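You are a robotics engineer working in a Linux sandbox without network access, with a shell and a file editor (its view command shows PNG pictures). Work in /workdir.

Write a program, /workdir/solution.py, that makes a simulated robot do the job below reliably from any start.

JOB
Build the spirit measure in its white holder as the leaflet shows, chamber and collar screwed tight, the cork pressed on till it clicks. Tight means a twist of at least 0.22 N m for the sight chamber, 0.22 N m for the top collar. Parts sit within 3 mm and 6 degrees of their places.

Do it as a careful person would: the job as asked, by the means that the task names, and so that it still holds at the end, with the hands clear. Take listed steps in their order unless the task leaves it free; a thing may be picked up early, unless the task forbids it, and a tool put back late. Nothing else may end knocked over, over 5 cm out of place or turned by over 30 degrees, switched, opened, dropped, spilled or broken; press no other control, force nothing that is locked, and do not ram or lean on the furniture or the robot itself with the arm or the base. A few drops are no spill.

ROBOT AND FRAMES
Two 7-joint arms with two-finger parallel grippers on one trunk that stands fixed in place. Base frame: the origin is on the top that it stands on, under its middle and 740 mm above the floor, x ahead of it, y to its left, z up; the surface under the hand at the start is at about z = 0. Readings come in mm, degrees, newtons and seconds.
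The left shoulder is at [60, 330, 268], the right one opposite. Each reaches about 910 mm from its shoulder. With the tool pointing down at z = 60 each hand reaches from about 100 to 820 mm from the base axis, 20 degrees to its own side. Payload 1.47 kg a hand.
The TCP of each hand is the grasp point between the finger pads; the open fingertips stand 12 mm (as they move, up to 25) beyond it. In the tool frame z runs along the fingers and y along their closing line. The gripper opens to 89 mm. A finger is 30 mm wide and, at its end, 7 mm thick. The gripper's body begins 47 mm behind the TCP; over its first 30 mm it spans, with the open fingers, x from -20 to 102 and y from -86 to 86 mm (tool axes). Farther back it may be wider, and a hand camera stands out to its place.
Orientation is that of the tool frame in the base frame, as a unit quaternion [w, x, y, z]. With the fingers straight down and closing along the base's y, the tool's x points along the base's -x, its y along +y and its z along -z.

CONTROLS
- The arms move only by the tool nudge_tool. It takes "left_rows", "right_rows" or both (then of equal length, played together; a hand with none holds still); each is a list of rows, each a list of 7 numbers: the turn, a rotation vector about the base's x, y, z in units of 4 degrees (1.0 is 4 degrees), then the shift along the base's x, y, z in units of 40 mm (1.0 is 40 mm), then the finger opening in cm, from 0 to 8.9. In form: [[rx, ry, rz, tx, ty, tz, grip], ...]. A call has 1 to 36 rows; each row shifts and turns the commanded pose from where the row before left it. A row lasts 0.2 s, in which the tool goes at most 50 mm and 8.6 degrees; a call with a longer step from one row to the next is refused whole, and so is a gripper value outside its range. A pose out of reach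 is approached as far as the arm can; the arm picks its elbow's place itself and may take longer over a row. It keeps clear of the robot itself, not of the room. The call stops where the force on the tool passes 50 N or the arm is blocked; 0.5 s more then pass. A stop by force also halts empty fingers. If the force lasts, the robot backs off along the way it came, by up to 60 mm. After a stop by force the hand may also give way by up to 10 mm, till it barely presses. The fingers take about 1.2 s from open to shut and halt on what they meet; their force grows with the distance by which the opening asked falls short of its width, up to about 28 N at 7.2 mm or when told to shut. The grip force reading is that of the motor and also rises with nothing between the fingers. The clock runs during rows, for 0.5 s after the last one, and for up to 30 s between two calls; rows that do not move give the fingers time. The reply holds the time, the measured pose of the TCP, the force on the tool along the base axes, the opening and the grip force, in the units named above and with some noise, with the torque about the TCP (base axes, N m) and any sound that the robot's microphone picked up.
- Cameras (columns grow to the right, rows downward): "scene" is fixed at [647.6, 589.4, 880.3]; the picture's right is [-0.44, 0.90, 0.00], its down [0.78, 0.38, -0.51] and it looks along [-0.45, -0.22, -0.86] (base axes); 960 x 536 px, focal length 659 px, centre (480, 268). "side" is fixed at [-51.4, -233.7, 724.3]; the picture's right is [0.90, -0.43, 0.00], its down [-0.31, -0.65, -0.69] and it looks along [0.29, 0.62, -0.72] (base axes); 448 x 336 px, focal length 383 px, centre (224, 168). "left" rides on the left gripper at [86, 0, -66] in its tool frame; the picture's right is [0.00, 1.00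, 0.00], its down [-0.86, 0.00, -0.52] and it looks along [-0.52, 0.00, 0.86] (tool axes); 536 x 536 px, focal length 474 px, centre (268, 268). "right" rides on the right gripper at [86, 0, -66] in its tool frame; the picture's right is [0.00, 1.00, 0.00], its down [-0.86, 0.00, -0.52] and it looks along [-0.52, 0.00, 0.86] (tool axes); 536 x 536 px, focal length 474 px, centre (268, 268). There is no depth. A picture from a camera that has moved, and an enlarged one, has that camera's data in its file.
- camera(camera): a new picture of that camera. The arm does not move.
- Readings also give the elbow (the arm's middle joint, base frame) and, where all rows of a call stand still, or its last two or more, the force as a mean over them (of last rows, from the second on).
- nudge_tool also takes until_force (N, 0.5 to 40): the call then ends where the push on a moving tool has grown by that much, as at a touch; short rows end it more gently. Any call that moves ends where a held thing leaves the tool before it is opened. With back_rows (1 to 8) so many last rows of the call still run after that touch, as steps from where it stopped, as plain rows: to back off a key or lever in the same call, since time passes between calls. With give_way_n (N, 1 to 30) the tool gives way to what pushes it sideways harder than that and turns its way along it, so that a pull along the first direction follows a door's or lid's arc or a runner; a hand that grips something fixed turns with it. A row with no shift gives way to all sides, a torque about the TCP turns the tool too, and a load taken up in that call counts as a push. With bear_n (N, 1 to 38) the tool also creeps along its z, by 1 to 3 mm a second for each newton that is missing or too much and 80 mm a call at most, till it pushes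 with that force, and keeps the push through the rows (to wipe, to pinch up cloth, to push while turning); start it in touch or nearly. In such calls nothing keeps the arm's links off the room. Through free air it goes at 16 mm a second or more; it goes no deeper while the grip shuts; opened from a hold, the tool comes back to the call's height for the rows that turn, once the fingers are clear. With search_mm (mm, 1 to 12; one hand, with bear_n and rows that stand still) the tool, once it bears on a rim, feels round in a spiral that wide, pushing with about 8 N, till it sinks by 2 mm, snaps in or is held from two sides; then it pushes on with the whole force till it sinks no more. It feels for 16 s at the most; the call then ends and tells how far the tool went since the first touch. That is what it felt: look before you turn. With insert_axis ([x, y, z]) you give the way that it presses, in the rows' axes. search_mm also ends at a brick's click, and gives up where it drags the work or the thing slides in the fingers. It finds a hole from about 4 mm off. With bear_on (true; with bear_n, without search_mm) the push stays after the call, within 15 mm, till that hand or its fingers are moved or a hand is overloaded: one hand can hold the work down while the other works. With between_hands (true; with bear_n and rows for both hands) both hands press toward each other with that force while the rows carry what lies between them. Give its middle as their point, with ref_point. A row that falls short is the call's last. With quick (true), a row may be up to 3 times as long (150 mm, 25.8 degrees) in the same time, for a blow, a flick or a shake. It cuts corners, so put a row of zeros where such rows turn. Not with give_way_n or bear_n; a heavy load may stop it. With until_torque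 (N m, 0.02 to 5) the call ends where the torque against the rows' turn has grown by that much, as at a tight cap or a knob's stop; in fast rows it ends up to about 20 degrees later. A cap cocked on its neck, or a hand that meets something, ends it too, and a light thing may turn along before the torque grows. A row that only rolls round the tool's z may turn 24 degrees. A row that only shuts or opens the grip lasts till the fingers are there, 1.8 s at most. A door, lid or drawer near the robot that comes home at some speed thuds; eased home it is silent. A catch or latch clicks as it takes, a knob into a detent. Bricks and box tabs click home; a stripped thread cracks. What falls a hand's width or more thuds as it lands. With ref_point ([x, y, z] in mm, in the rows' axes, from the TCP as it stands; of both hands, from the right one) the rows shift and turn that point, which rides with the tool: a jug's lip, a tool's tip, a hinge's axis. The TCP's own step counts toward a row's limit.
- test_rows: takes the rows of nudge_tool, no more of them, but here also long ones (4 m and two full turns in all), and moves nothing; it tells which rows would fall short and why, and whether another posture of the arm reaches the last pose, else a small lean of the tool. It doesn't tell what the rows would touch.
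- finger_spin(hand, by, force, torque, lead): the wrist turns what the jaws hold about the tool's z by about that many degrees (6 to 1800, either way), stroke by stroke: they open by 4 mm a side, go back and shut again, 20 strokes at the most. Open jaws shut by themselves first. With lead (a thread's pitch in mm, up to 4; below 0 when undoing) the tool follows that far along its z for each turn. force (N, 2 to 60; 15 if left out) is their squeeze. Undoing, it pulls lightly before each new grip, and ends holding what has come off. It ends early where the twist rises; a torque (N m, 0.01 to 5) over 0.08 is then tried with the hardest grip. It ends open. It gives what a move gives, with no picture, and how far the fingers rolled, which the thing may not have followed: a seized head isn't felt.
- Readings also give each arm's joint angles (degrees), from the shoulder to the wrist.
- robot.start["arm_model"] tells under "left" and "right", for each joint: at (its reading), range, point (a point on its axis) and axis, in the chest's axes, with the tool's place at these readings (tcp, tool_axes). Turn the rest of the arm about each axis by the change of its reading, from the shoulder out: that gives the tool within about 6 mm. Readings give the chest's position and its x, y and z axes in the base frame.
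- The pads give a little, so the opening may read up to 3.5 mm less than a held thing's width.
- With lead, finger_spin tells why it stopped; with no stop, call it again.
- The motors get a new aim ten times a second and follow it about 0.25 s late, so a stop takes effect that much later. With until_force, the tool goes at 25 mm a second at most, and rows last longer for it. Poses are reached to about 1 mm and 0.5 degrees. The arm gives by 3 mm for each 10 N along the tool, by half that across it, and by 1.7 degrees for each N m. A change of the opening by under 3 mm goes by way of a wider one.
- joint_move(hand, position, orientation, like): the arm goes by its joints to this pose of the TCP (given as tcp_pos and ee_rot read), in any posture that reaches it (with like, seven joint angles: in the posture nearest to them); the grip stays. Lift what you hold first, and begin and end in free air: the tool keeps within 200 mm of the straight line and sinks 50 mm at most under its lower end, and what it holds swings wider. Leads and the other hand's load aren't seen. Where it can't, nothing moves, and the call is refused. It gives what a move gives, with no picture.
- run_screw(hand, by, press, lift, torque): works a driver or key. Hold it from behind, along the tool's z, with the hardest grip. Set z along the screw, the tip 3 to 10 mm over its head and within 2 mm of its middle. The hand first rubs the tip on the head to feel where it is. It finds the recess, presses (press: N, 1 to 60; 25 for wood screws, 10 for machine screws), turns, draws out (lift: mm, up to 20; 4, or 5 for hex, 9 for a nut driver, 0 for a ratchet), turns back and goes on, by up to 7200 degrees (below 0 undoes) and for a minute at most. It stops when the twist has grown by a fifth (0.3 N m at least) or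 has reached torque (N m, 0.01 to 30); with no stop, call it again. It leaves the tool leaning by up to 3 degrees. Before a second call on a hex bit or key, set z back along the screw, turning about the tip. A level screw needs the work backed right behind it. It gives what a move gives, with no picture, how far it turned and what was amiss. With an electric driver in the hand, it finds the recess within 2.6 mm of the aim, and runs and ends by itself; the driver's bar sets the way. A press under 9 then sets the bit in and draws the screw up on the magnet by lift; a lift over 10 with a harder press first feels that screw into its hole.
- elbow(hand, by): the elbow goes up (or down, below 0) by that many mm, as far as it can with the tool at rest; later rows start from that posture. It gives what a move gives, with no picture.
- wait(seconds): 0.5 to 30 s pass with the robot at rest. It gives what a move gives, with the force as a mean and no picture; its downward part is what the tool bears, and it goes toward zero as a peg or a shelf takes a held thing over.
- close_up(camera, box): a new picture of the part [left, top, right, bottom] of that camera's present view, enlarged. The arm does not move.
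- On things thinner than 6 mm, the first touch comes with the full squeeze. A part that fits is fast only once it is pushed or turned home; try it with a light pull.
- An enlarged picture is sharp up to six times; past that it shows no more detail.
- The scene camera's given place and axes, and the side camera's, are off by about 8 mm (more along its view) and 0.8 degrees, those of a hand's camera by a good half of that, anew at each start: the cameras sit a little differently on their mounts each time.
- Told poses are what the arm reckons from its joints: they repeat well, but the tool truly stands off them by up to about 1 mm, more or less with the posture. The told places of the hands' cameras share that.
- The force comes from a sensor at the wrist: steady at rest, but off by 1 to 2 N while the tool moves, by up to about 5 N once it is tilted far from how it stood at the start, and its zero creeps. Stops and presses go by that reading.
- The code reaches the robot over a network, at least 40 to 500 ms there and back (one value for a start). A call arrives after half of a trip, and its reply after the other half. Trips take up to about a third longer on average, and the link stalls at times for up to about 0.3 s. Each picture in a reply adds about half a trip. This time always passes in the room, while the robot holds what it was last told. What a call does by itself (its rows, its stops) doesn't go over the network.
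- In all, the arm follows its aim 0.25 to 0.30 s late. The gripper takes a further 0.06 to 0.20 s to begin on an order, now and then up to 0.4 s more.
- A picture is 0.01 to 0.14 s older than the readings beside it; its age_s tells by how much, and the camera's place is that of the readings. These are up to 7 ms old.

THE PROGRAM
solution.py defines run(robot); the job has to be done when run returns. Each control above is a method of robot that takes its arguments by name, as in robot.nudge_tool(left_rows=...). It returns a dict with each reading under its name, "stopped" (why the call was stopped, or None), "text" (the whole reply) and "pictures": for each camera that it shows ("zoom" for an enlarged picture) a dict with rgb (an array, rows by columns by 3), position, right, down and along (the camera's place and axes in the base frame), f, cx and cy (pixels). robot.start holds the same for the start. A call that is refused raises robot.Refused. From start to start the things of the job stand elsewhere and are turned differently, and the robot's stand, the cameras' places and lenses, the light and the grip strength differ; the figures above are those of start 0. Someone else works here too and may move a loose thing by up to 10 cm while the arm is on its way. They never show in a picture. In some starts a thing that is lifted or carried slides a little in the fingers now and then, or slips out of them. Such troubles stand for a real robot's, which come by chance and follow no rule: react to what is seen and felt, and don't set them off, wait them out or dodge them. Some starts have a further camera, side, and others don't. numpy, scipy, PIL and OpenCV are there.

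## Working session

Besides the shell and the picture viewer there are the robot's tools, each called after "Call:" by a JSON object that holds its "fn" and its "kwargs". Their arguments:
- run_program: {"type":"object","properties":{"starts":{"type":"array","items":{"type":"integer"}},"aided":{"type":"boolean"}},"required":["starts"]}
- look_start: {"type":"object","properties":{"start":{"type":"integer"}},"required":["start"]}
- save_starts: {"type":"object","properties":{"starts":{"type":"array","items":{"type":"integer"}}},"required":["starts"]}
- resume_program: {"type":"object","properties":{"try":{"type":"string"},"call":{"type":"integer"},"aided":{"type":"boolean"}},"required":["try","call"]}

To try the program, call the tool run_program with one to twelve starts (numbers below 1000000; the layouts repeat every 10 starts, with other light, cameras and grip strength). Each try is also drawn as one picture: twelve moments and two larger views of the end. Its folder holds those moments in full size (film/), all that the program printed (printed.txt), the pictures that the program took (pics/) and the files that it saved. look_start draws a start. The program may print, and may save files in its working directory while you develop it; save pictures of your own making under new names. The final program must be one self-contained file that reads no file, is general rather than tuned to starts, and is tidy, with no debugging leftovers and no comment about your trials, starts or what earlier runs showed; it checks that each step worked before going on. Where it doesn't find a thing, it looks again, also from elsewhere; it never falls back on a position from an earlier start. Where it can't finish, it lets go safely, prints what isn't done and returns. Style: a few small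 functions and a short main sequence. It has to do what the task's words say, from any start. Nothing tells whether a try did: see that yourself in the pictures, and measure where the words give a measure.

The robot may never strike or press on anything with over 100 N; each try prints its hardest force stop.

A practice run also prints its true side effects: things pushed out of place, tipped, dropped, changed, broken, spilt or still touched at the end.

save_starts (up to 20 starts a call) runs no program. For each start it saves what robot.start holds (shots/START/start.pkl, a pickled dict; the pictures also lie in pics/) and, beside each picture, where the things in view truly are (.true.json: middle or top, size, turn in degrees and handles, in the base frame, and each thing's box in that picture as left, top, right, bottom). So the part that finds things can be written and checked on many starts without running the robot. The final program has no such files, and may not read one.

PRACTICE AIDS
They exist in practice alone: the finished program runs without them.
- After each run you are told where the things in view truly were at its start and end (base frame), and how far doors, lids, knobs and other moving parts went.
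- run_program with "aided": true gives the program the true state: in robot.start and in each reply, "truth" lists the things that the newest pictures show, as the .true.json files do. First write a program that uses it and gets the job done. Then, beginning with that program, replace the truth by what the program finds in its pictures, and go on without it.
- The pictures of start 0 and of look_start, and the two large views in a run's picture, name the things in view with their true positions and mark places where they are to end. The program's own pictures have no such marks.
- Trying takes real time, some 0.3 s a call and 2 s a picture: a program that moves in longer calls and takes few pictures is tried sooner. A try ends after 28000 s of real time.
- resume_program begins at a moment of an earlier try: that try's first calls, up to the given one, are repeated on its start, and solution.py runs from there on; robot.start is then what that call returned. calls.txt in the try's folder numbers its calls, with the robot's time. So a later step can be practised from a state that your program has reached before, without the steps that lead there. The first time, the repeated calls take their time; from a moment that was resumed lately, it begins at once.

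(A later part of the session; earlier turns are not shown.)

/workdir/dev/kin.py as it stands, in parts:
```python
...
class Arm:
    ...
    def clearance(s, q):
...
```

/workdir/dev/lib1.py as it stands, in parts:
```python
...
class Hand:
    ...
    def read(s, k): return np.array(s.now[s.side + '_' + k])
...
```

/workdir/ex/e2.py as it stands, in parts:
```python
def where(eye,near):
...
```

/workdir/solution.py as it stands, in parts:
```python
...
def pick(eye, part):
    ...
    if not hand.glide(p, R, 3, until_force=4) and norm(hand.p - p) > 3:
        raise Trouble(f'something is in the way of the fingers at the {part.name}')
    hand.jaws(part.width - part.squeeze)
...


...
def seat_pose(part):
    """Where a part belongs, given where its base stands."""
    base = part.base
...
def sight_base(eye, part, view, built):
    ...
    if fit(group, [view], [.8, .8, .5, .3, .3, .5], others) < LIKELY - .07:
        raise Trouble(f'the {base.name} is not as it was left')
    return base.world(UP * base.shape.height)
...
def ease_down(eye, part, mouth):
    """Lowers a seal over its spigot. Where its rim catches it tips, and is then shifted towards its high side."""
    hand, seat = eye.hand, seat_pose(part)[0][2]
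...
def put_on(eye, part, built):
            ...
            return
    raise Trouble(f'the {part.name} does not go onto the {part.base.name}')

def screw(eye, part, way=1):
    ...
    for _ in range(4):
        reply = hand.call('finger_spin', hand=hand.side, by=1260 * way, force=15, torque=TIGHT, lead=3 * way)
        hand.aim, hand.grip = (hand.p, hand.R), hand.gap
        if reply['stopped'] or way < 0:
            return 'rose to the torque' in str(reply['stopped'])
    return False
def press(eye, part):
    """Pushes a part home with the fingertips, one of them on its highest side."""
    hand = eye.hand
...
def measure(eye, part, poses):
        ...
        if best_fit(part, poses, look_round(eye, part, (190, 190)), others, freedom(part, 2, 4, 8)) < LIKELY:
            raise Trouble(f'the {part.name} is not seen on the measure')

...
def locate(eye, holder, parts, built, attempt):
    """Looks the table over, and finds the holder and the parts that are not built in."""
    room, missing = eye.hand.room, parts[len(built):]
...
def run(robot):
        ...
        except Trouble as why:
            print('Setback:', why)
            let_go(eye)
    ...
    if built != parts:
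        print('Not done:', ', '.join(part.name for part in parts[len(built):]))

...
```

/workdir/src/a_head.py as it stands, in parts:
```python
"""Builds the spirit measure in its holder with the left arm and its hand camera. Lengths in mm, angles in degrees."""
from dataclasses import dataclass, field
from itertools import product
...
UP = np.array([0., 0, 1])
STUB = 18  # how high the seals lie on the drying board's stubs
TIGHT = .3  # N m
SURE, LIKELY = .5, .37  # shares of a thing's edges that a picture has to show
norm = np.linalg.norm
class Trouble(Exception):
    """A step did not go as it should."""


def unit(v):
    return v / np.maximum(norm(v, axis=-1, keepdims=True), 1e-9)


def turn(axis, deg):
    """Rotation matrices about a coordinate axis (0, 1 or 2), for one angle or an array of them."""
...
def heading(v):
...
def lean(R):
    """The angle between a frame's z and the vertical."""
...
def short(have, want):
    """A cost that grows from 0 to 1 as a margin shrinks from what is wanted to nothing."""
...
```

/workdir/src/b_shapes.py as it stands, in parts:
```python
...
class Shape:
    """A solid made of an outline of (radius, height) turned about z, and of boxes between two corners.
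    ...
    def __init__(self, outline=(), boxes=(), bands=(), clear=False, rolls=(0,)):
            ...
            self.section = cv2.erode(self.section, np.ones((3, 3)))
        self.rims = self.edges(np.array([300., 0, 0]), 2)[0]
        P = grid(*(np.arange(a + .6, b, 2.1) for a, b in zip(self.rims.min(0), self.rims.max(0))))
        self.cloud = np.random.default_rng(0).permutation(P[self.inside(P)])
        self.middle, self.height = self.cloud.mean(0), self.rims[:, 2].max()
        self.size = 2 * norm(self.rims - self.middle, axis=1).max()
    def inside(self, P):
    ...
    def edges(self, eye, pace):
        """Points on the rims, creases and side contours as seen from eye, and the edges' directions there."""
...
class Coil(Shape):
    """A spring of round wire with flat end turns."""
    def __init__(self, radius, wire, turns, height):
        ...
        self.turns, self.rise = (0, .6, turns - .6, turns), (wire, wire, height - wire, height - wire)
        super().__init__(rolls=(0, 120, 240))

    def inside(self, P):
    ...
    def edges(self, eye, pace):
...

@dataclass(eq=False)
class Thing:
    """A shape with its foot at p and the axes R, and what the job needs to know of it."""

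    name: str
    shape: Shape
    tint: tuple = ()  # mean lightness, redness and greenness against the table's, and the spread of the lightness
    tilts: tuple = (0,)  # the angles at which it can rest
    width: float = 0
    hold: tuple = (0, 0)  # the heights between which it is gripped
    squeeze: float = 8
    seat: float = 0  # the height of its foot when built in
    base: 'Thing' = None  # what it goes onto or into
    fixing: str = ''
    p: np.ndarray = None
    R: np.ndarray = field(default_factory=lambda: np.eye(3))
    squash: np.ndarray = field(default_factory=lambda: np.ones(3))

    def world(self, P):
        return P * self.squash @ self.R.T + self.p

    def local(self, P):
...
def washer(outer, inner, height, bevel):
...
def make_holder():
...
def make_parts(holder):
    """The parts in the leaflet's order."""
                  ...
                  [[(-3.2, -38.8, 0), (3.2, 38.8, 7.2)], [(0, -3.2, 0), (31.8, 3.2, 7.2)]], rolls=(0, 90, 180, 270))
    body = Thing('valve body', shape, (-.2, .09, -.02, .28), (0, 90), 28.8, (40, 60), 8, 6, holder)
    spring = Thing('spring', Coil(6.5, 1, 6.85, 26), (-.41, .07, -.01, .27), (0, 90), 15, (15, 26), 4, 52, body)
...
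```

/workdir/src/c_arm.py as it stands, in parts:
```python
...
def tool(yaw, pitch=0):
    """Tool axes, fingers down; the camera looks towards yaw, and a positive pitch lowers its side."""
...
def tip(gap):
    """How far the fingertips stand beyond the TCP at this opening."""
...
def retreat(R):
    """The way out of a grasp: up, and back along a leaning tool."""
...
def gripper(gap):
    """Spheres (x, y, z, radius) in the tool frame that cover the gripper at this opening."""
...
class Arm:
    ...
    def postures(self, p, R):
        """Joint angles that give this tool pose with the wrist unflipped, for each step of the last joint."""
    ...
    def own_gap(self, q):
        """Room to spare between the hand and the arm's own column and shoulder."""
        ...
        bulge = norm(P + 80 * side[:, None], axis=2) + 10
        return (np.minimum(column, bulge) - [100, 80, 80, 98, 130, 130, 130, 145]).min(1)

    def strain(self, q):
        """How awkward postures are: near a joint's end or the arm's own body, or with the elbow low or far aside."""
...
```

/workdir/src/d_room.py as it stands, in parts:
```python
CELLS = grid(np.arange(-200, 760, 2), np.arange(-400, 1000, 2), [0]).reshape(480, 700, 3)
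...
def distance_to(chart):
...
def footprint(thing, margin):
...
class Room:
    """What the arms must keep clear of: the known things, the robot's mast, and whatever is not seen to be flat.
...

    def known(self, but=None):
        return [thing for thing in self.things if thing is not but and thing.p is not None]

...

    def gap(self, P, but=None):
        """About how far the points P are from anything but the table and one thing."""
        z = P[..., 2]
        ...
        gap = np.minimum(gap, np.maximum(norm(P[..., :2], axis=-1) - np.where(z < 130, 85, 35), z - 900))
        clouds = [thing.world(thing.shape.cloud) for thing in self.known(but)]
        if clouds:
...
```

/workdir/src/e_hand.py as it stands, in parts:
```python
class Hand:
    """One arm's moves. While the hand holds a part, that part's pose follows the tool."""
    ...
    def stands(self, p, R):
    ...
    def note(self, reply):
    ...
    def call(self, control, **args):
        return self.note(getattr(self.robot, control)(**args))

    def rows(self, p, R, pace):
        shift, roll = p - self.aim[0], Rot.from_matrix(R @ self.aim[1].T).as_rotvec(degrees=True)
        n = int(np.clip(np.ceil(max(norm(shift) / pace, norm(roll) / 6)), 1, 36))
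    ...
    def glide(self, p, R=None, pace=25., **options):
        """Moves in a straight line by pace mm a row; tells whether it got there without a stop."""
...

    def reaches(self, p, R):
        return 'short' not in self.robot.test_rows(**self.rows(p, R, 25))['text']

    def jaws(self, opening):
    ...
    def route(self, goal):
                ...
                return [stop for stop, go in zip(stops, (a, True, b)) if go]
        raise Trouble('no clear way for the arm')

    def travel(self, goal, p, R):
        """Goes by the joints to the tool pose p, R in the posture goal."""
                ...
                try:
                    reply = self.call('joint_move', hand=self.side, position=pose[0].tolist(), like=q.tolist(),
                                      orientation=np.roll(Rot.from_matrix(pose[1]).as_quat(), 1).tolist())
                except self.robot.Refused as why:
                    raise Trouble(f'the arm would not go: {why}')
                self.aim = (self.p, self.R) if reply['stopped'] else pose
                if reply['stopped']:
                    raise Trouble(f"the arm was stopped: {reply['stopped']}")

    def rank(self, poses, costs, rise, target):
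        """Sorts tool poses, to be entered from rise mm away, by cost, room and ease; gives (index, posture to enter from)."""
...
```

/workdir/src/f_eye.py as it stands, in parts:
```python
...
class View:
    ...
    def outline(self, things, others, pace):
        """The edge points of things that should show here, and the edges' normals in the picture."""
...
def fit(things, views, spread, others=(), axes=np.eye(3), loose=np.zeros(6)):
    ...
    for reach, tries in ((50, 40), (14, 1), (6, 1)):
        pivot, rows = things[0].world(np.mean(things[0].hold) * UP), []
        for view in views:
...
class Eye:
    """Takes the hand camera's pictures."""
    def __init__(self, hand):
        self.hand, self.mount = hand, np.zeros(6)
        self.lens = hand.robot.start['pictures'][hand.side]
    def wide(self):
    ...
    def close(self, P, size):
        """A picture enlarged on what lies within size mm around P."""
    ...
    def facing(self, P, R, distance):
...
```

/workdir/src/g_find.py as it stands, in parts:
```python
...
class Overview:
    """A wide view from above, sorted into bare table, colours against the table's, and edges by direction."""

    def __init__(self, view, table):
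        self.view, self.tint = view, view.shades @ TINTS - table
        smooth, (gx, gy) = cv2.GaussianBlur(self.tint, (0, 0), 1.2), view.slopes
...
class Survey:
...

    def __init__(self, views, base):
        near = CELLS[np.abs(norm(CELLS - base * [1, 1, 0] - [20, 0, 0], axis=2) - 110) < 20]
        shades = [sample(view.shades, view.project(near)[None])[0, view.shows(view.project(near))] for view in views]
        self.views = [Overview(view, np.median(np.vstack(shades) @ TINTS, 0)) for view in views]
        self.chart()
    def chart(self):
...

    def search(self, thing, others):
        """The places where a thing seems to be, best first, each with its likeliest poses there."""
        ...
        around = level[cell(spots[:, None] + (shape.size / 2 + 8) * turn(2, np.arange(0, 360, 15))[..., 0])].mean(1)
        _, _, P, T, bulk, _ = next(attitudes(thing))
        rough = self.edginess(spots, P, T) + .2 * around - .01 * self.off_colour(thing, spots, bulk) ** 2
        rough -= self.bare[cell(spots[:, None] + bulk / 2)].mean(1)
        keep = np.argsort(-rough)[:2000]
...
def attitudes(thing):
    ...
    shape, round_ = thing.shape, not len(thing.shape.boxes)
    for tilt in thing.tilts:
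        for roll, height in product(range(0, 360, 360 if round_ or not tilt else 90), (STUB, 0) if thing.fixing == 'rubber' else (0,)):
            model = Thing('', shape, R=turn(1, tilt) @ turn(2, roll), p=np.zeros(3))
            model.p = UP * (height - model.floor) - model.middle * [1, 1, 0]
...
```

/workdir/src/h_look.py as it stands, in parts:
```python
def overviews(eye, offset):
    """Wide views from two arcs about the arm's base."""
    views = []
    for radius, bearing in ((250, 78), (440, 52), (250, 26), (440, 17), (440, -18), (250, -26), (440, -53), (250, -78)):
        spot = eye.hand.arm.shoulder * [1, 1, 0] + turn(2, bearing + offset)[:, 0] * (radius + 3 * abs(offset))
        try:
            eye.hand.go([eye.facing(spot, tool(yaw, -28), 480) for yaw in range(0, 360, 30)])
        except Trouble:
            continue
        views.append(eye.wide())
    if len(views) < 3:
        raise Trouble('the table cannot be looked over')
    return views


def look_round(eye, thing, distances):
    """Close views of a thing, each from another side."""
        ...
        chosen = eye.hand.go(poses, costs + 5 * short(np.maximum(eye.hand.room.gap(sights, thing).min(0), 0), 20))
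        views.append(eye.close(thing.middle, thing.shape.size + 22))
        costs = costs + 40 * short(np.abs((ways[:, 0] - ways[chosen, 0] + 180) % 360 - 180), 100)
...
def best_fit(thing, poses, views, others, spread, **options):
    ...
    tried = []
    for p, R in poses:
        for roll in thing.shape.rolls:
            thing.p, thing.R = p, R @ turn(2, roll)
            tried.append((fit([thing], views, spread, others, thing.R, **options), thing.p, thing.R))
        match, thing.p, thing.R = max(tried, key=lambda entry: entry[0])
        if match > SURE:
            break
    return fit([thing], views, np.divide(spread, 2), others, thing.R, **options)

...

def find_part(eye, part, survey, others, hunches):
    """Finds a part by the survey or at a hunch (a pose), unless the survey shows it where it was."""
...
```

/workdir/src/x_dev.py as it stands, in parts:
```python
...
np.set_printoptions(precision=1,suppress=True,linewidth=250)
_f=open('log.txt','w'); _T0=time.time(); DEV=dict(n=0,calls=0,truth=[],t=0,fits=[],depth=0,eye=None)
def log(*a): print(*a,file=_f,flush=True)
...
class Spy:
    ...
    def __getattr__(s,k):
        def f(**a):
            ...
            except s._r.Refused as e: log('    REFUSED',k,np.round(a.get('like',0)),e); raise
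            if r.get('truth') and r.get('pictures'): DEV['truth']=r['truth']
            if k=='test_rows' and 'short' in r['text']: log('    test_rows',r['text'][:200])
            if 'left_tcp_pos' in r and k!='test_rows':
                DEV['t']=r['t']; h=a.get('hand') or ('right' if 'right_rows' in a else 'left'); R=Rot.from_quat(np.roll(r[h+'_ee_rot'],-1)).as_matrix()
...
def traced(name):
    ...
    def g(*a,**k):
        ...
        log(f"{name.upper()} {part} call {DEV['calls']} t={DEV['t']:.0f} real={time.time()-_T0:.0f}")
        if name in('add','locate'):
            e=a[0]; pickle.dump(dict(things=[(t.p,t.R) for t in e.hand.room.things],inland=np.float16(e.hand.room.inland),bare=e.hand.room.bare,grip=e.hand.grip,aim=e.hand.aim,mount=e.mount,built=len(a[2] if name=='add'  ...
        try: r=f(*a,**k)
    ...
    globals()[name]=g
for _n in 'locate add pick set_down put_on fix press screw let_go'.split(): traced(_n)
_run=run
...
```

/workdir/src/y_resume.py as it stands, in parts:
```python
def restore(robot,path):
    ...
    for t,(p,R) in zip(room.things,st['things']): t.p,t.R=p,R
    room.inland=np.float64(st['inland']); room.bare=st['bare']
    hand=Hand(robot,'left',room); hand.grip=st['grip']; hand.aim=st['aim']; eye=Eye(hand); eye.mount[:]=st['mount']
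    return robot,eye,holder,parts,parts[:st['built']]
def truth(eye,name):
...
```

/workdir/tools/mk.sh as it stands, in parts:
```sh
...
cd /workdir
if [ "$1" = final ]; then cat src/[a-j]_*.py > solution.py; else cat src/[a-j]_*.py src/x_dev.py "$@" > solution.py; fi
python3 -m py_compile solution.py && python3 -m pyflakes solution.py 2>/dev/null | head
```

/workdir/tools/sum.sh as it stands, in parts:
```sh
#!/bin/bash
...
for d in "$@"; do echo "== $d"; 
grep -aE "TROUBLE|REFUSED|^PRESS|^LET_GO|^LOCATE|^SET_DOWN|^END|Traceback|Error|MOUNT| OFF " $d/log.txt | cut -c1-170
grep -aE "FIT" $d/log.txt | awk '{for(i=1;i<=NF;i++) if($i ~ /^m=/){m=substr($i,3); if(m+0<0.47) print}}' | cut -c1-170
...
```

```bash
cd /workdir && python3 - <<'E'
import re
def sub(p,a,b,n=1):
    s=open(p).read(); assert a in s,(p,a); open(p,'w').write(s.replace(a,b) if n==0 else s.replace(a,b,n))
B='src/b_shapes.py'
sub(B,"""        self.cloud = np.random.default_rng(0).permutation(P[self.inside(P)])
        self.middle, self.height = self.cloud.mean(0), self.rims[:, 2].max()""",
"""        self.cloud = np.random.default_rng(0).permutation(P[Shape.inside(self, P)])
        self.middle, self.height = self.cloud.mean(0) * UP, self.rims[:, 2].max()""")
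sub(B,"self.rims = self.edges(np.array([300., 0, 0]), 2)[0]","self.rims = Shape.edges(self, np.array([300., 0, 0]), 2)[0]")
sub(B,"super().__init__(rolls=(0, 120, 240))","super().__init__([(radius - wire, 0), (radius + wire, 0), (radius + wire, height), (radius - wire, height)], rolls=(0, 120, 240))")
sub(B,'''@dataclass(eq=False)
class Thing:''','''@dataclass
class Hold:
    """A way to grip a part: across this width, between two heights on it, and so far aside of its axis."""

    width: float
    low: float
    high: float
    squeeze: float = 8
    aside: float = 0

    @property
    def opening(self):
        return self.width + (5.5 if self.aside else 15)


@dataclass(eq=False)
class Thing:''')
sub(B,"""    tilts: tuple = (0,)  # the angles at which it can rest
    width: float = 0
    hold: tuple = (0, 0)  # the heights between which it is gripped
    squeeze: float = 8
""","""    rests: tuple = ()  # the tilts and rolls in which it can lie, besides upright
    holds: tuple = (Hold(0, 0, 0),)
""")
sub(B,"""    squash: np.ndarray = field(default_factory=lambda: np.ones(3))
""","""    squash: np.ndarray = field(default_factory=lambda: np.ones(3))

    def __post_init__(self):
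        self.hold, self.loose = self.holds[0], self.fixing in ('thread', 'click')
""")
s=open(B).read(); i=s.index("    body = Thing('valve body'")
s=s[:i]+'''    body = Thing('valve body', shape, (-.2, .09, -.02, .28), [(76, 180), (103, 40), (103, -40)], [Hold(28.8, 40, 60)], 6, holder)
    spring = Thing('spring', Coil(6.5, 1, 6.85, 26), (-.41, .07, -.01, .27), [(90, 0)], [Hold(15, 15, 26, 4)], 52, body)
    shape = Shape([(0, 0), (3, 0), (4, 1.2), (4, 20), (9, 20), (9, 31.2), (2.9, 33), (2.9, 48.5), (1.8, 50), (0, 50)])
    plunger = Thing('plunger', shape, (-.02, .16, 0, .15), [(90, 0)], [Hold(18, 20, 31, 4)], 58, spring)
    shape = Shape([(15.1, 0), (19.1, 0), (19.1, 50), (14.4, 50), (14.4, 66.4), (12.8, 68), (10.5, 68), (10.5, 46), (15.1, 46)],
                  bands=[(19.2, 2), (19.2, 3.6), (19.2, 45), (19.2, 46.6)], clear=True)
    chamber = Thing('sight chamber', shape, (-.19, .07, .01, .15), [(90, 0), (180, 0)], [Hold(38.2, 28, 50)], 52, body, 'thread')
    shape, holds = washer(19.6, 15.05, 6, .8), [Hold(39.2, -7.3, 6, 1.4), Hold(4.5, -1, 6, 4.5, 17.3)]
    lower_seal = Thing('lower seal', shape, (-.56, 1, -.31, .14), [], holds, 46, body, 'rubber')
    upper_seal = Thing('upper seal', shape, lower_seal.tint, [], holds, 102, chamber, 'rubber')
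    shape = Shape([(15.5, 0), (20, 0), (20, 19), (19, 20), (7, 20), (7, 52), (5.5, 54), (0, 54), (0, 16), (15.5, 16)])
    collar = Thing('top collar', shape, (-.82, .1, -.01, .2), [(90, 0), (112, 0)], [Hold(40, 1.5, 19)], 108, chamber, 'thread')
    ring = Thing('size ring', washer(22, 7.6, 11, 1), (-.28, -.6, .03, .18), [], [Hold(44, 0, 11, 6)], 128, collar)
    shape = Shape([(7.5, 0), (13, 0), (10.85, 26), (7.5, 26)])
    cork = Thing('cork', shape, (-.47, .44, .02, .31), [(95, 0), (180, 0)], [Hold(25.3, 1.5, 26)], 139.4, collar, 'click')
    return [body, spring, plunger, lower_seal, chamber, upper_seal, collar, ring, cork]

'''
open(B,'w').write(s)

D='src/d_room.py'
sub(D,"""    def known(self, but=None):
        return [thing for thing in self.things if thing is not but and thing.p is not None]""",
"""    def known(self, *but):
        return [thing for thing in self.things if thing not in but and thing.p is not None]""")
sub(D,'''    def gap(self, P, but=None):
        """About how far the points P are from anything but the table and one thing."""''','''    def gap(self, P, *but):
        """About how far the points P are from anything but the table and the things named."""''')
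sub(D,"self.known(but)]","self.known(*but)]")

C='src/c_arm.py'
sub(C,"- [100, 80, 80, 98, 130, 130, 130, 145]","- [84, 80, 80, 90, 120, 120, 125, 140]")

H='src/e_hand.py'
sub(H,"""        return self.note(getattr(self.robot, control)(**args))""","""        try:
            return self.note(getattr(self.robot, control)(**args))
        except self.robot.Refused as why:
            raise Trouble(f'the arm would not go: {why}')""")
sub(H,"""    def reaches(self, p, R):
        return 'short' not in self.robot.test_rows(**self.rows(p, R, 25))['text']""","""    def verdict(self, p, R):
        \"\"\"What the robot says of a straight move to this pose.\"\"\"
        return self.robot.test_rows(**self.rows(p, R, 25))['text']""")
sub(H,"""                try:
                    reply = self.call('joint_move', hand=self.side, position=pose[0].tolist(), like=q.tolist(),
                                      orientation=np.roll(Rot.from_matrix(pose[1]).as_quat(), 1).tolist())
                except self.robot.Refused as why:
                    raise Trouble(f'the arm would not go: {why}')
""","""                reply = self.call('joint_move', hand=self.side, position=pose[0].tolist(), like=q.tolist(),
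                                  orientation=np.roll(Rot.from_matrix(pose[1]).as_quat(), 1).tolist())
""")
s=open(H).read(); i=s.index("    def rank(")
s=s[:i]+'''    def clearance(self, poses, *but):
        """The gripper's least distance from the room in each tool pose; only the fingertips may come near the table."""
        S = gripper(self.gap)
        P = np.array([p + S[:, :3] @ R.T for p, R in poses])
        return (np.minimum(self.room.gap(P, *but), P[..., 2] + 10 * (S[:, 3] < 8)) - S[:, 3]).min(1)

    def rank(self, poses, costs, rise, target):
        """Sorts tool poses, to be entered from rise mm away, by cost, room and ease; gives (index, posture to enter from)."""
        way_in = [(p + k * rise * retreat(R), R) for p, R in poses for k in (0, .12, .3, .6, 1)]
        room, ranked = self.clearance(way_in, target).reshape(-1, 5).min(1), []
        for i in np.flatnonzero((room > 1) & np.isfinite(costs)):
            p, R = poses[i]
            low, high = self.arm.postures(p, R), self.arm.postures(p + rise * retreat(R), R)
            low, high = (q[self.arm.own_gap(q) > 0] for q in (low, high))
            if len(low) and len(high):
                cost = (self.arm.strain(low) + np.abs(high[:, None] - low).sum(2) / 80).min(1)
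                cost += self.arm.strain(high) + np.abs(high - self.q).sum(1) / 400 + costs[i] + 8 * short(room[i], 14)
                ranked.append((cost.min(), i, high[cost.argmin()]))
        return [entry[1:] for entry in sorted(ranked, key=lambda entry: entry[0])]

    def go(self, poses, costs=None, rise=0., target=None):
        """Travels to rise mm above the best of these tool poses that the arm can enter; gives its index."""
        costs, near = np.zeros(len(poses)) if costs is None else costs, False
        for i, q in self.rank(poses, costs, rise, target)[:25]:
            p, R = poses[i]
            if near and 'no clear posture' in self.verdict(p, R):
                continue
            try:
                self.travel(q, p + rise * retreat(R), R)
            except NoWay:
                continue
            near = True
            if not rise or 'short' not in self.verdict(p, R):
                return i
        raise NoWay('the arm cannot get there')

'''
s=s.replace("raise Trouble(f'the arm would not go","raise NoWay(f'the arm would not go").replace("raise Trouble('no clear way","raise NoWay('no clear way")
open(H,'w').write(s)
sub('src/a_head.py','''    """A step did not go as it should."""
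''','''    """A step did not go as it should."""


class NoWay(Trouble):
    """The arm cannot get to a pose."""
''')
sub('src/f_eye.py',"things[0].world(np.mean(things[0].hold) * UP)","things[0].world((things[0].hold.low + things[0].hold.high) / 2 * UP)")

G='src/g_find.py'
sub(G,'''    """A wide view from above, sorted into bare table, colours against the table's, and edges by direction."""

    def __init__(self, view, table):
        self.view, self.tint = view, view.shades @ TINTS - table''','''    """A wide view from above, sorted into bare table, colours against the table's, edges by direction, and changes."""

    def __init__(self, view, table, earlier):
        self.view, self.tint = view, view.shades @ TINTS - table
        self.changed = np.zeros(view.shades.shape[:2], bool)
        for old in (old.view for old in earlier if norm(old.view.at - view.at) < 3 and norm(old.view.axes - view.axes) < .02):
            shades, near = view.shades - np.median(view.shades - old.shades, (0, 1)), np.ones((5, 5))
            self.changed = np.maximum(shades - cv2.dilate(old.shades, near), cv2.erode(old.shades, near) - shades).max(2) > .06''')
sub(G,'''    def __init__(self, views, base):''','''    def __init__(self, views, base, earlier=()):''')
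sub(G,"np.median(np.vstack(shades) @ TINTS, 0)) for","np.median(np.vstack(shades) @ TINTS, 0), earlier) for")
sub(G,'''    for tilt in thing.tilts:
        for roll, height in product(range(0, 360, 360 if round_ or not tilt else 90), (STUB, 0) if thing.fixing == 'rubber' else (0,)):
''','''    for tilt, roll in [(0, 0), *thing.rests]:
        for height in (STUB, 0) if thing.fixing == 'rubber' else (0,):
''')
E
cat > src/i_grip.py <<'E'
# ---------------------------------------------------------------- taking and putting

def grasp(part, R):
    """The pose for gripping a part with the tool axes R, as far down on it as its hold and its support allow."""
    hold, axis = part.hold, part.R[:, 2]
    z = tip(hold.width)
    corners = np.array([[11, 0, z - 4], [-11, 0, z - 4]]) @ R.T
    p = part.p - R @ [9 * np.clip(-3 * R[2, 0], -1, 1), hold.aside, z - 10]
    start = hold.low if lean(part.R) < 45 else max(0, (hold.low + hold.high) / 2 - 20)
    p = p + axis * (start + 5.5 - ((p + corners - part.p) @ axis).min())
    return p + UP * max(0, max(part.floor + min(start, 0) + 5.5, 4.3) - (p + corners)[:, 2].min()), R


def grips(part):
    """Tool axes that can take a part, with the angles at which they meet its axis."""
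    yaws = heading(part.R[:, 2]) * (lean(part.R) > 1) + np.arange(0, 360, 15)
    pitches = [pitch for pitch in (0, 10, 20, 30, 44, -10, -20, -30, -44, -58) if abs(pitch) >= 20 or not part.hold.aside]
    ways = [(upright(part).T @ tool(yaw, pitch), pitch) for yaw, pitch in product(yaws, pitches)]
    return [(R, pitch) for R, pitch in ways if abs(R[2, 1]) < .2 and lean(R) > 118]


def check_grip(eye, part, view=None):
    """Measures how the part sits in the fingers."""
    hand, view = eye.hand, view or eye.close(part.middle, part.shape.size + 16)
    if part.fixing == 'rubber' and not part.hold.aside:
        axis = part.R[:, 2]
        across = unit(np.cross(hand.R[:, 1], axis))
        part.R, part.squash[1] = np.c_[across, np.cross(axis, across), axis], hand.gap / 38.9
    elif hand.gap < hand.grip + 1:
        raise Trouble(f'the {part.name} is not in the fingers')
    pose, tried = (part.p, part.R), []
    for spread in ([1.2, .4, 1.5, .5, 3, 0], [4, .5, 6, 1, 14, 0]):
        part.p, part.R = pose
        fit([part], [view], spread, axes=hand.R)
        tried.append((fit([part], [view], freedom(part, .3, .3, .5), axes=part.R), part.p, part.R))
        if tried[0][0] > SURE:
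            break
    match, part.p, part.R = max(tried, key=lambda entry: entry[0])
    if match < LIKELY:
        part.p, part.R = pose
        raise Trouble(f'the {part.name} is not seen in the fingers')


def approach(hand, part):
    """Chooses a hold and goes over the part; gives the tool's axes and the angle at which they meet the part's."""
    for part.hold in (hold for hold in part.holds if hold.low > -2 or part.floor > STUB - 2):
        hand.jaws(part.hold.opening)
        ways = grips(part)
        with suppress(NoWay):
            return ways[hand.go([grasp(part, R) for R, _ in ways], [abs(pitch) / 10 + 9 * (abs(pitch) > 30) for _, pitch in ways], 85, part)]
    raise NoWay(f'the {part.name} cannot be reached')


def pick(eye, part):
    """Takes a part up; tells whether it is held fit for building in."""
    hand, standing = eye.hand, lean(part.R) < 45
    R, pitch = approach(hand, part)
    p, _ = grasp(part, R)
    way_in = retreat(R) / retreat(R)[2] * (part.top + 28 - p[2])
    hand.glide(p + way_in, R, 5, until_force=5)
    view = eye.close(part.middle, part.shape.size + 18)
    if fit([part], [view], [1.5, 1.5, .4, 0, 0, 2], hand.room.known(part)) < LIKELY:
        raise Trouble(f'the {part.name} is no longer where it was')
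    p, _ = grasp(part, R)
    hand.glide(p + way_in - 4 * retreat(R), R)
    if not hand.glide(p, R, 3, until_force=4) and norm(hand.p - p) > 3:
        raise Trouble(f'something is in the way of the fingers at the {part.name}')
    hand.jaws(part.hold.width - part.hold.squeeze)
    part.p, hand.held = part.p + R[:, 1] * (part.hold.aside - (part.p - hand.p) @ R[:, 1]), part
    hand.glide(hand.aim[0] + UP * 14, pace=4)
    rise(hand, 70)
    check_grip(eye, part)
    return standing and abs(pitch) <= 30


def onto(hand, foot, yaw=0):
    """The tool pose that has the held part upright with its foot there, turned by yaw."""
    Q = turn(2, yaw) @ upright(hand.held)
    return foot + Q @ (hand.p - hand.held.p), Q @ hand.R


def lower(hand, z, force=4):
    """Lowers the held part till it is down at the height z or meets something."""
    for slack, pace in ((14, 4), (0, 1)):
        drop = hand.held.floor - z - slack
        if drop > 1 and not hand.glide(hand.aim[0] - UP * drop, pace=pace, until_force=force):
            break


def rise(hand, by=75):
    hand.glide(hand.aim[0] + retreat(hand.R) * by, pace=15)


def release(hand):
    """Opens the fingers and draws them off the part."""
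    part, hand.held = hand.held, None
    part.squash[1] = 1
    hand.jaws(part.hold.opening)
    rise(hand)


def set_down(eye):
    """Stands the held part upright on a free spot that is easy to reach."""
    hand, part, room = eye.hand, eye.hand.held, eye.hand.room
    taken = np.any([~room.bare] + [footprint(thing, 4) for thing in room.known(part)], 0)
    reach = norm(CELLS - hand.arm.shoulder * [1, 1, 0], axis=2)
    ease = np.minimum(distance_to(taken), 80) - np.maximum(0, np.abs(reach - 290) - 70) - np.maximum(0, 220 - norm(CELLS, axis=2))
    spot = CELLS[np.unravel_index((ease - norm(CELLS - part.p, axis=2) / 40).argmax(), ease.shape)]
    hand.go([onto(hand, spot, yaw) for yaw in range(0, 360, 15)], rise=50, target=part)
    with suppress(Trouble):
        check_grip(eye, part)
    hand.glide(*onto(hand, spot + UP * 24), pace=8, until_force=3)
    lower(hand, -10, 3)
    release(hand)
    part.p, part.R = part.p * [1, 1, 0], upright(part) @ part.R


E
cat > src/j_build.py <<'E'
# ---------------------------------------------------------------- building

def seat_pose(part):
    """Where a part belongs, given where its base stands."""
    base = part.base
    R = base.R if base.base is None else upright(base) @ base.R
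    return base.world(UP * (part.seat - base.seat)), R


def mouth_of(part):
    """Where a part first meets its base."""
    return part.base.world(UP * part.base.shape.height)


def sits(part, beside=2.5, above=1.8, tilt=5):
    """Whether a part is so near its seat."""
    off = part.p - seat_pose(part)[0]
    return norm(off[:2]) < beside and -1.8 < off[2] < above and lean(part.R) < tilt


def perches(part):
    """The poses in which a part may sit on the measure: home, just set on, or a ring hanging askew."""
    p, R = seat_pose(part)
    askew = [(mouth_of(part) + Q @ [1, 0, -6.5], Q @ turn(1, 30)) for Q in turn(2, np.arange(0, 360, 60))]
    return [(p, R), (p + 9 * UP, R), *askew * (part.shape.height < 12)]


def seen_on_measure(eye, part, views):
    """Finds how a part sits on the measure, if it does."""
    others = eye.hand.room.known(part)
    return best_fit(part, perches(part), views, others, freedom(part, 2, 4, 8)) > LIKELY and sits(part, 15, 45, 60)


def measure(eye, part):
    """Checks how a part has come to sit on the measure; from further sides if one picture leaves doubt."""
    part.p, part.R = seat_pose(part)[0] + UP * 9 * (part.loose and part.fixing == 'thread'), upright(part) @ part.R
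    view, pose = eye.close(part.middle, part.shape.size + 30), (part.p, part.R)
    if best_fit(part, [pose], [view], eye.hand.room.known(part), freedom(part, .8, 1.5, 2)) < SURE or not sits(part, above=11):
        part.p, part.R = pose
        if not seen_on_measure(eye, part, look_round(eye, part, (200, 200))):
            part.p = None
            raise Trouble(f'the {part.name} is not seen on the measure')


def sight_base(eye, part, view, built):
    """Fits what the part goes onto, along with what is fast on that."""
    base, loose = part.base, [thing for thing in built if thing.name in ('spring', 'plunger')]
    group = [base] if base in loose or not built else [thing for thing in built if thing not in loose]
    poses = [(thing.p, thing.R) for thing in group]
    if fit(group, [view], [.8, .8, .3, .3, .3, .5], eye.hand.room.known(*group)) < LIKELY - .07:
        raise Trouble(f'the {base.name} is not as it was left')
    for thing, (p, _) in zip(group, poses):
        thing.p = np.r_[thing.p[:2], thing.seat]


def line_up(eye, part, built, height):
    """Brings the held part just over this height above its base, by a picture that shows both."""
    hand = eye.hand
    for look in (True, False):
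        yaw = 0 if built else heading(part.base.R[:, 0]) - heading(part.R[:, 0])
        hand.glide(*onto(hand, np.r_[mouth_of(part)[:2], height + (8 if look else 4)], yaw), pace=4, until_force=4)
        if look:
            view = eye.close((part.middle + mouth_of(part)) / 2, part.shape.size + 28 + part.p[2] - mouth_of(part)[2])
            check_grip(eye, part, view)
            sight_base(eye, part, view, built)


def ease_down(eye, part):
    """Lowers a seal over its spigot. Where its rim catches it tips, and is then shifted towards its high side."""
    hand, mouth = eye.hand, mouth_of(part)
    for z in (mouth[2] - 3, mouth[2] - 5.5, part.seat + 6):
        hand.glide(*onto(hand, np.r_[mouth[:2], z]), pace=1)
        try:
            check_grip(eye, part)
        except Trouble:
            return
        if lean(part.R) > 3:
            mouth = mouth - unit(part.R[:, 2] * [1, 1, 0]) * min(lean(part.R) / 10, .8)


def insert(eye, part, built):
    """Lowers a rigid part till it rests in or on its base."""
    for _ in range(3):
        line_up(eye, part, built, mouth_of(part)[2])
        lower(eye.hand, part.seat - 2, 9 if part.fixing == 'click' else 4)
        if part.p[2] < (mouth_of(part)[2] - 1.5 if part.fixing == 'thread' else part.seat + 5):
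            return
    raise Trouble(f'the {part.name} does not go onto the {part.base.name}')


def put_on(eye, part, built):
    """Carries the held part to the measure, sets it on and lets it go."""
    hand, top = eye.hand, max(thing.top for thing in [part.base, *built])
    yaws = range(0, 360, 15) if built else [heading(part.base.R[:, 0]) - heading(part.R[:, 0])]
    room = hand.clearance([onto(hand, seat_pose(part)[0], yaw) for yaw in yaws], part, part.base, *built)
    hand.go([onto(hand, np.r_[part.base.p[:2], top + 8], yaw) for yaw in yaws], np.where(room > 0, 8 * short(room, 14), np.inf), 22, part)
    check_grip(eye, part)
    hand.heard = ''
    if part.hold.aside:
        line_up(eye, part, built, top)
        drops = np.arange(top + 4 - mouth_of(part)[2])
        free = np.cumprod(hand.clearance([(hand.p - UP * drop, hand.R) for drop in drops], part) > -1).sum()
        hand.glide(hand.aim[0] - UP * max(free - 3, 0), pace=2, until_force=3)
    elif part.fixing == 'rubber':
        line_up(eye, part, built, mouth_of(part)[2])
        ease_down(eye, part)
    else:
        insert(eye, part, built)
    release(hand)


def screw(eye, part):
    """Turns a part that has been set on till it is tight."""
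    hand = eye.hand
    hand.jaws(part.hold.opening)
    part.R = upright(part) @ part.R
    poses = [grasp(part, tool(yaw)) for yaw in range(0, 360, 30)]
    if not hand.glide(*poses[hand.go(poses, rise=60, target=part)], pace=4, until_force=5):
        raise Trouble(f'something is in the way of the fingers at the {part.name}')
    for _ in range(4):
        reply = hand.call('finger_spin', hand=hand.side, by=1260, force=15, torque=TIGHT, lead=3)
        hand.aim, hand.grip = (hand.p, hand.R), hand.gap
        if reply['stopped']:
            part.loose = 'rose to the torque' not in reply['stopped']
            break
    rise(hand)


def press(eye, part):
    """Pushes a part home with the fingertips, one of them on its highest side."""
    hand = eye.hand
    hand.jaws(2 * part.shape.outline[:, 0].min() + (.4 if part.fixing == 'rubber' else -6))
    home = seat_pose(part)[0] + UP * (part.shape.height + tip(hand.gap))
    yaws = heading(part.R[:, 2]) + np.arange(90, 450, 180 if lean(part.R) > 4 else 30)
    hand.go([(home + UP * 34, tool(yaw)) for yaw in yaws], rise=30, target=part)
    hand.glide(home + UP * (part.top - part.seat - part.shape.height + 4), pace=4, until_force=4)
    hand.glide(home - UP * 5, pace=1, until_force=14)
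    rise(hand)


def add(eye, part, built):
    """Brings one part home from wherever it is, step by step as the pictures show it."""
    for _ in range(7):
        if sits(part) and not part.loose:
            return
        if part.fixing == 'thread' and sits(part, 3, 11, 6):
            screw(eye, part)
        elif part.fixing in ('rubber', 'click') and sits(part, 3, 11, 12):
            press(eye, part)
        elif pick(eye, part):
            put_on(eye, part, built)
        else:
            set_down(eye)
            continue
        if part.fixing == 'click' and 'snap' in eye.hand.heard:
            part.loose = False
        measure(eye, part)
    raise Trouble(f'the {part.name} does not go home')


def review(eye, part, built):
    """After a setback: sees whether the part has got onto the measure, and whether the loose valve is still there."""
    pose, (part.p, part.R) = (part.p, part.R), seat_pose(part)
    views = look_round(eye, part, (260, 260), 150)
    if not seen_on_measure(eye, part, views):
        part.p, part.R = pose
    if not any(thing.fixing == 'thread' for thing in built):
        for thing in built[:]:
            if not (seen_on_measure(eye, thing, views) and sits(thing, 4, 4, 12)):
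                built.remove(thing)


def locate(eye, holder, parts, built, earlier):
    """Looks the table over, and finds the holder and the parts that are not built in."""
    room = eye.hand.room
    eye.hand.jaws(89)
    survey = Survey(overviews(eye, 12 * (len(earlier) % 3 == 2)), eye.hand.arm.shoulder, sum(earlier, []))
    earlier.append(survey.views)
    room.chart(survey.bare | survey.mat)
    if holder.p is None:
        find_holder(eye, holder, survey)
    else:
        review(eye, next(part for part in parts if part not in built), built)
    others = [holder, *built]
    for part in sorted(parts, key=lambda part: -abs(part.tint[1]) - part.shape.size / 1000):
        if part not in built and (part.p is None or part.floor < 40):
            find_part(eye, part, survey, others)
        others += [part] * (part.p is not None and part not in built)
    room.bare = survey.bare
    room.chart(survey.bare | survey.mat)


def let_go(eye):
    """Puts down whatever the hand still holds, and lifts the hand clear."""
    hand, part = eye.hand, eye.hand.held
    with suppress(Trouble):
        rise(hand, 40)
        if part:
            if hand.gap < hand.grip + 1.5:
                check_grip(eye, part)
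            set_down(eye)
    if hand.held:
        hand.held, part.p, part.squash[1] = None, None, 1


def run(robot):
    holder, built, surveys = make_holder(), [], []
    parts = make_parts(holder)
    room = Room([holder, *parts])
    eye = Eye(Hand(robot, 'left', room))
    for _ in range(9):
        try:
            Hand(robot, 'right', room).go([(np.array([330., -520, 400]), tool(yaw)) for yaw in (90, 120, 150, 180)]) if not surveys else 0
            locate(eye, holder, parts, built, surveys)
            for part in (part for part in parts if part not in built):
                if part.p is None:
                    raise Trouble(f'the {part.name} was not found')
                add(eye, part, built)
                built.append(part)
            return rise(eye.hand, 60)
        except Trouble as why:
            print('Setback:', why)
            let_go(eye)
    print('Not done:', ', '.join(part.name for part in parts if part not in built))
E
python3 - <<'E'
def sub(p,a,b):
    s=open(p).read(); assert a in s,(p,a); open(p,'w').write(s.replace(a,b,1))
sub('src/a_head.py',"from dataclasses","from contextlib import suppress\nfrom dataclasses")
L='src/h_look.py'
s=open(L).read(); i=s.index('def look_round')
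s='''def overviews(eye, offset):
    """Wide views from stations on two arcs about the arm's base; each station keeps the turn that it first had."""
    views = []
    for radius, bearing in STATIONS:
        spot = eye.hand.arm.shoulder * [1, 1, 0] + turn(2, bearing + offset)[:, 0] * (radius + 3 * offset)
        yaws = eye.turns.get((bearing, offset), range(0, 360, 30))
        with suppress(NoWay):
            eye.turns[bearing, offset] = [yaws[eye.hand.go([eye.facing(spot, tool(yaw, -28), 480) for yaw in yaws])]]
            views.append(eye.wide())
    if len(views) < 3:
        raise Trouble('the table cannot be looked over')
    return views


'''+s[i:]
open(L,'w').write(s)
sub('src/g_find.py',"TINTS = ","STATIONS = (220, 125), (250, 78), (440, 52), (250, 26), (440, 17), (440, -18), (250, -26), (440, -53), (330, -72), (200, -105)\nTINTS = ")
sub('src/f_eye.py',"self.hand, self.mount = hand, np.zeros(6)","self.hand, self.mount, self.turns = hand, np.zeros(6), {}")
sub(L,"def look_round(eye, thing, distances):","def look_round(eye, thing, distances, size=0):")
sub(L,"eye.close(thing.middle, thing.shape.size + 22)","eye.close(thing.middle, max(size, thing.shape.size + 22))")
sub(L,"""    for p, R in poses:
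        for roll in thing.shape.rolls:
            thing.p, thing.R = p, R @ turn(2, roll)
            tried.append((fit([thing], views, spread, others, thing.R, **options), thing.p, thing.R))
        match, thing.p, thing.R = max(tried, key=lambda entry: entry[0])
        if match > SURE:
            break
""","""    for (p, R), roll in product(poses, thing.shape.rolls):
        thing.p, thing.R = p, R @ turn(2, roll)
        tried.append((fit([thing], views, spread, others, thing.R, **options), thing.p, thing.R))
    _, thing.p, thing.R = max(tried, key=lambda entry: entry[0])
""")
s=open(L).read(); i=s.index('def find_part')
s=s[:i]+'''def find_part(eye, part, survey, others):
    """Finds a part where it last was or where the survey suggests, unless the survey shows it unmoved."""
    places, found = [poses for _, _, poses in survey.search(part, others)[:6]], [(LIKELY, None, part.R)]
    if part.p is not None:
        if any(norm(p - part.p) < 4 and R[:, 2] @ part.R[:, 2] > .9 for poses in places[:2] for p, R in poses):
            return
        places.insert(0, [(part.p, part.R)])
    for poses in places:
        with suppress(NoWay):
            found.append((inspect(eye, part, poses, others), part.p, part.R))
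        if found[-1][0] > SURE - .05:
            break
    _, part.p, part.R = max(found, key=lambda entry: entry[0])


'''
open(L,'w').write(s)
sub('src/g_find.py','''    def search(self, thing, others):''','''    def change(self, spots, P):
        """The share of the points P about each spot that look otherwise than in an earlier survey."""
        total, count = np.zeros(len(spots)), np.full(len(spots), .001)
        for view, seen, at in self.showing(spots, P):
            total[seen] += view.changed.take(at).mean(1)
            count[seen] += 1
        return total / count

    def search(self, thing, others):''')
sub('src/g_find.py',"        _, _, P, T, bulk, _ = next(attitudes(thing))\n        rough = self.edginess(spots, P, T) + .2 * around","        _, _, P, T, bulk, _ = next(attitudes(thing))\n        around += 1.5 * self.change(spots, bulk)\n        rough = self.edginess(spots, P, T) + .2 * around")
X='src/x_dev.py'
sub(X,"for _n in 'locate add pick set_down put_on fix press screw let_go'.split(): traced(_n)","""for _n in 'locate add pick set_down put_on press screw let_go review'.split(): traced(_n)
_ov=overviews
def overviews(eye,offset):
    T={}; views=_ov(eye,offset)
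    pickle.dump(dict(views=[vdict(v) for v in views],truth=list(DEV['all'].values()),holder=(eye.hand.room.things[0].p,eye.hand.room.things[0].R)),open(f"survey_{DEV['calls']}.pkl",'wb')); return views
def vdict(v): return dict(rgb=v.rgb,f=v.f,centre=v.centre,axes=v.axes,at=v.at,mount=v.mount.copy(),fing=[(f.shape.boxes,f.R,f.p) for f in v.fingers])
_cg=check_grip
def check_grip(eye,part,view=None):
    p,R=part.p,part.R; _cg(eye,part,view); a=np.degrees(np.arccos(min(1,R[:,2]@part.R[:,2]))); d=(part.middle-p-R@part.shape.middle)@eye.hand.R
    if norm(d)>2 or a>4: log('  SLID',part.name,d,round(a,1))""")
sub(X,"if r.get('truth') and r.get('pictures'): DEV['truth']=r['truth']","""if r.get('truth') and r.get('pictures'):
                DEV['truth']=r['truth']
                for x in r['truth']: DEV['all'][x['name'],tuple(np.round(np.array(x['centre'])/15)) if 'seal' in x['name'] and 'centre' in x else 0]=x""")
sub(X,"DEV=dict(n=0,","DEV=dict(all={},n=0,")
sub(X,"        if name in('add','locate'):","        if name=='locate': DEV['all']={}\n        if name in('add','locate'):")
sub(X,"built=len(a[2] if name=='add' else a[3]),","built=[t.name for t in (a[2] if name=='add' else a[3])],loose=[t.loose for t in e.hand.room.things],turns=e.turns,")
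sub('src/y_resume.py',"parts[:st['built']]","parts[:st['built']] if isinstance(st['built'],int) else [p for p in parts if p.name in st['built']]")
sub('src/y_resume.py',"    room.inland=","    for t,l in zip(room.things,st.get('loose',[])): t.loose=l\n    room.inland=")
E
sed -i 's/TROUBLE|REFUSED/SLID|TROUBLE|REFUSED/' tools/sum.sh
cat > ex/e1.py <<'E'
def experiment(robot):
    robot,eye,holder,parts,built=restore(robot,'/workdir/runs/021_start3/state_233.pkl'); hand=eye.hand
    add(eye,parts[3],built); truth(eye,'chamber seal')
E
tools/mk.sh src/y_resume.py ex/e1.py
```

```text
(no output)
```

Call:
{"fn": "resume_program", "kwargs": {"try": "021_start3", "call": 233, "aided": true}}

```text
start 3: the program ran to its end; ended at 506 s after 27 calls; force stops 0; side effects: none; picture: runs/028_start3/film.png
truly, at the start (base frame, mm): valve body middle [371.0, 240.0, 30.0], turned -103.0 degrees; valve spring middle [232.0, 281.0, 13.0], turned 61.0 degrees; plunger middle [366.0, 477.0, 25.0], turned 156.0 degrees; chamber seal middle [222.0, 433.0, 21.0], turned 1.0 degrees; chamber seal middle [224.0, 353.0, 21.0], turned 1.0 degrees; size ring middle [159.0, 109.0, 6.0], turned -174.0 degrees; sight chamber middle [176.0, -11.0, 34.0], turned -133.0 degrees; top collar middle [37.0, 179.0, 27.0], turned -21.0 degrees; bottle cork middle [223.0, 229.0, 13.0], turned -46.0 degrees; measure leaflet middle [578.0, 154.0, 133.0], turned -96.0 degrees; divider middle [380.0, 545.0, 34.0], turned 180.0 degrees; divider rest middle [380.0, 545.0, 10.0], turned 180.0 degrees; straw cup middle [513.0, 550.0, 35.0], turned 0.0 degrees; drying board middle [263.0, 393.0, 16.0], turned -89.0 degrees; shaker mat middle [255.0, -165.0, 3.0], turned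 -90.0 degrees; green polishing cloth middle [649.0, 617.0, 14.0], its own corners [[731.0, 545.0, 5.0], [714.0, 698.0, 2.0], [568.0, 692.0, 1.0], [579.0, 538.0, 1.0]], 37% lying open
truly, at the end (base frame, mm): valve body middle [311.0, 201.0, 36.0], turned -90.0 degrees; valve spring middle [306.0, 201.0, 65.0], turned 44.0 degrees; plunger middle [306.0, 201.0, 83.0], turned 110.0 degrees; chamber seal middle [307.0, 203.0, 63.0], turned -51.0 degrees; chamber seal middle [223.0, 353.0, 21.0], turned 1.0 degrees; size ring middle [159.0, 109.0, 6.0], turned -174.0 degrees; sight chamber middle [176.0, -11.0, 34.0], turned -133.0 degrees; top collar middle [37.0, 179.0, 27.0], turned -21.0 degrees; bottle cork middle [223.0, 229.0, 13.0], turned -46.0 degrees; drying board middle [263.0, 393.0, 16.0], turned -89.0 degrees; measure leaflet middle [578.0, 154.0, 133.0], turned -96.0 degrees; grip block middle [335.0, -580.0, 61.0], turned -90.0 degrees; divider middle [380.0, 545.0, 34.0], turned 180.0 degrees; divider rest middle [380.0, 545.0, 10.0], turned 180.0 degrees; neck seal middle [335.0, -502.0, 9.0], turned 0.0 degrees; small shaker middle [250.0, -353.0, 68.0], turned -90.0 degrees
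```

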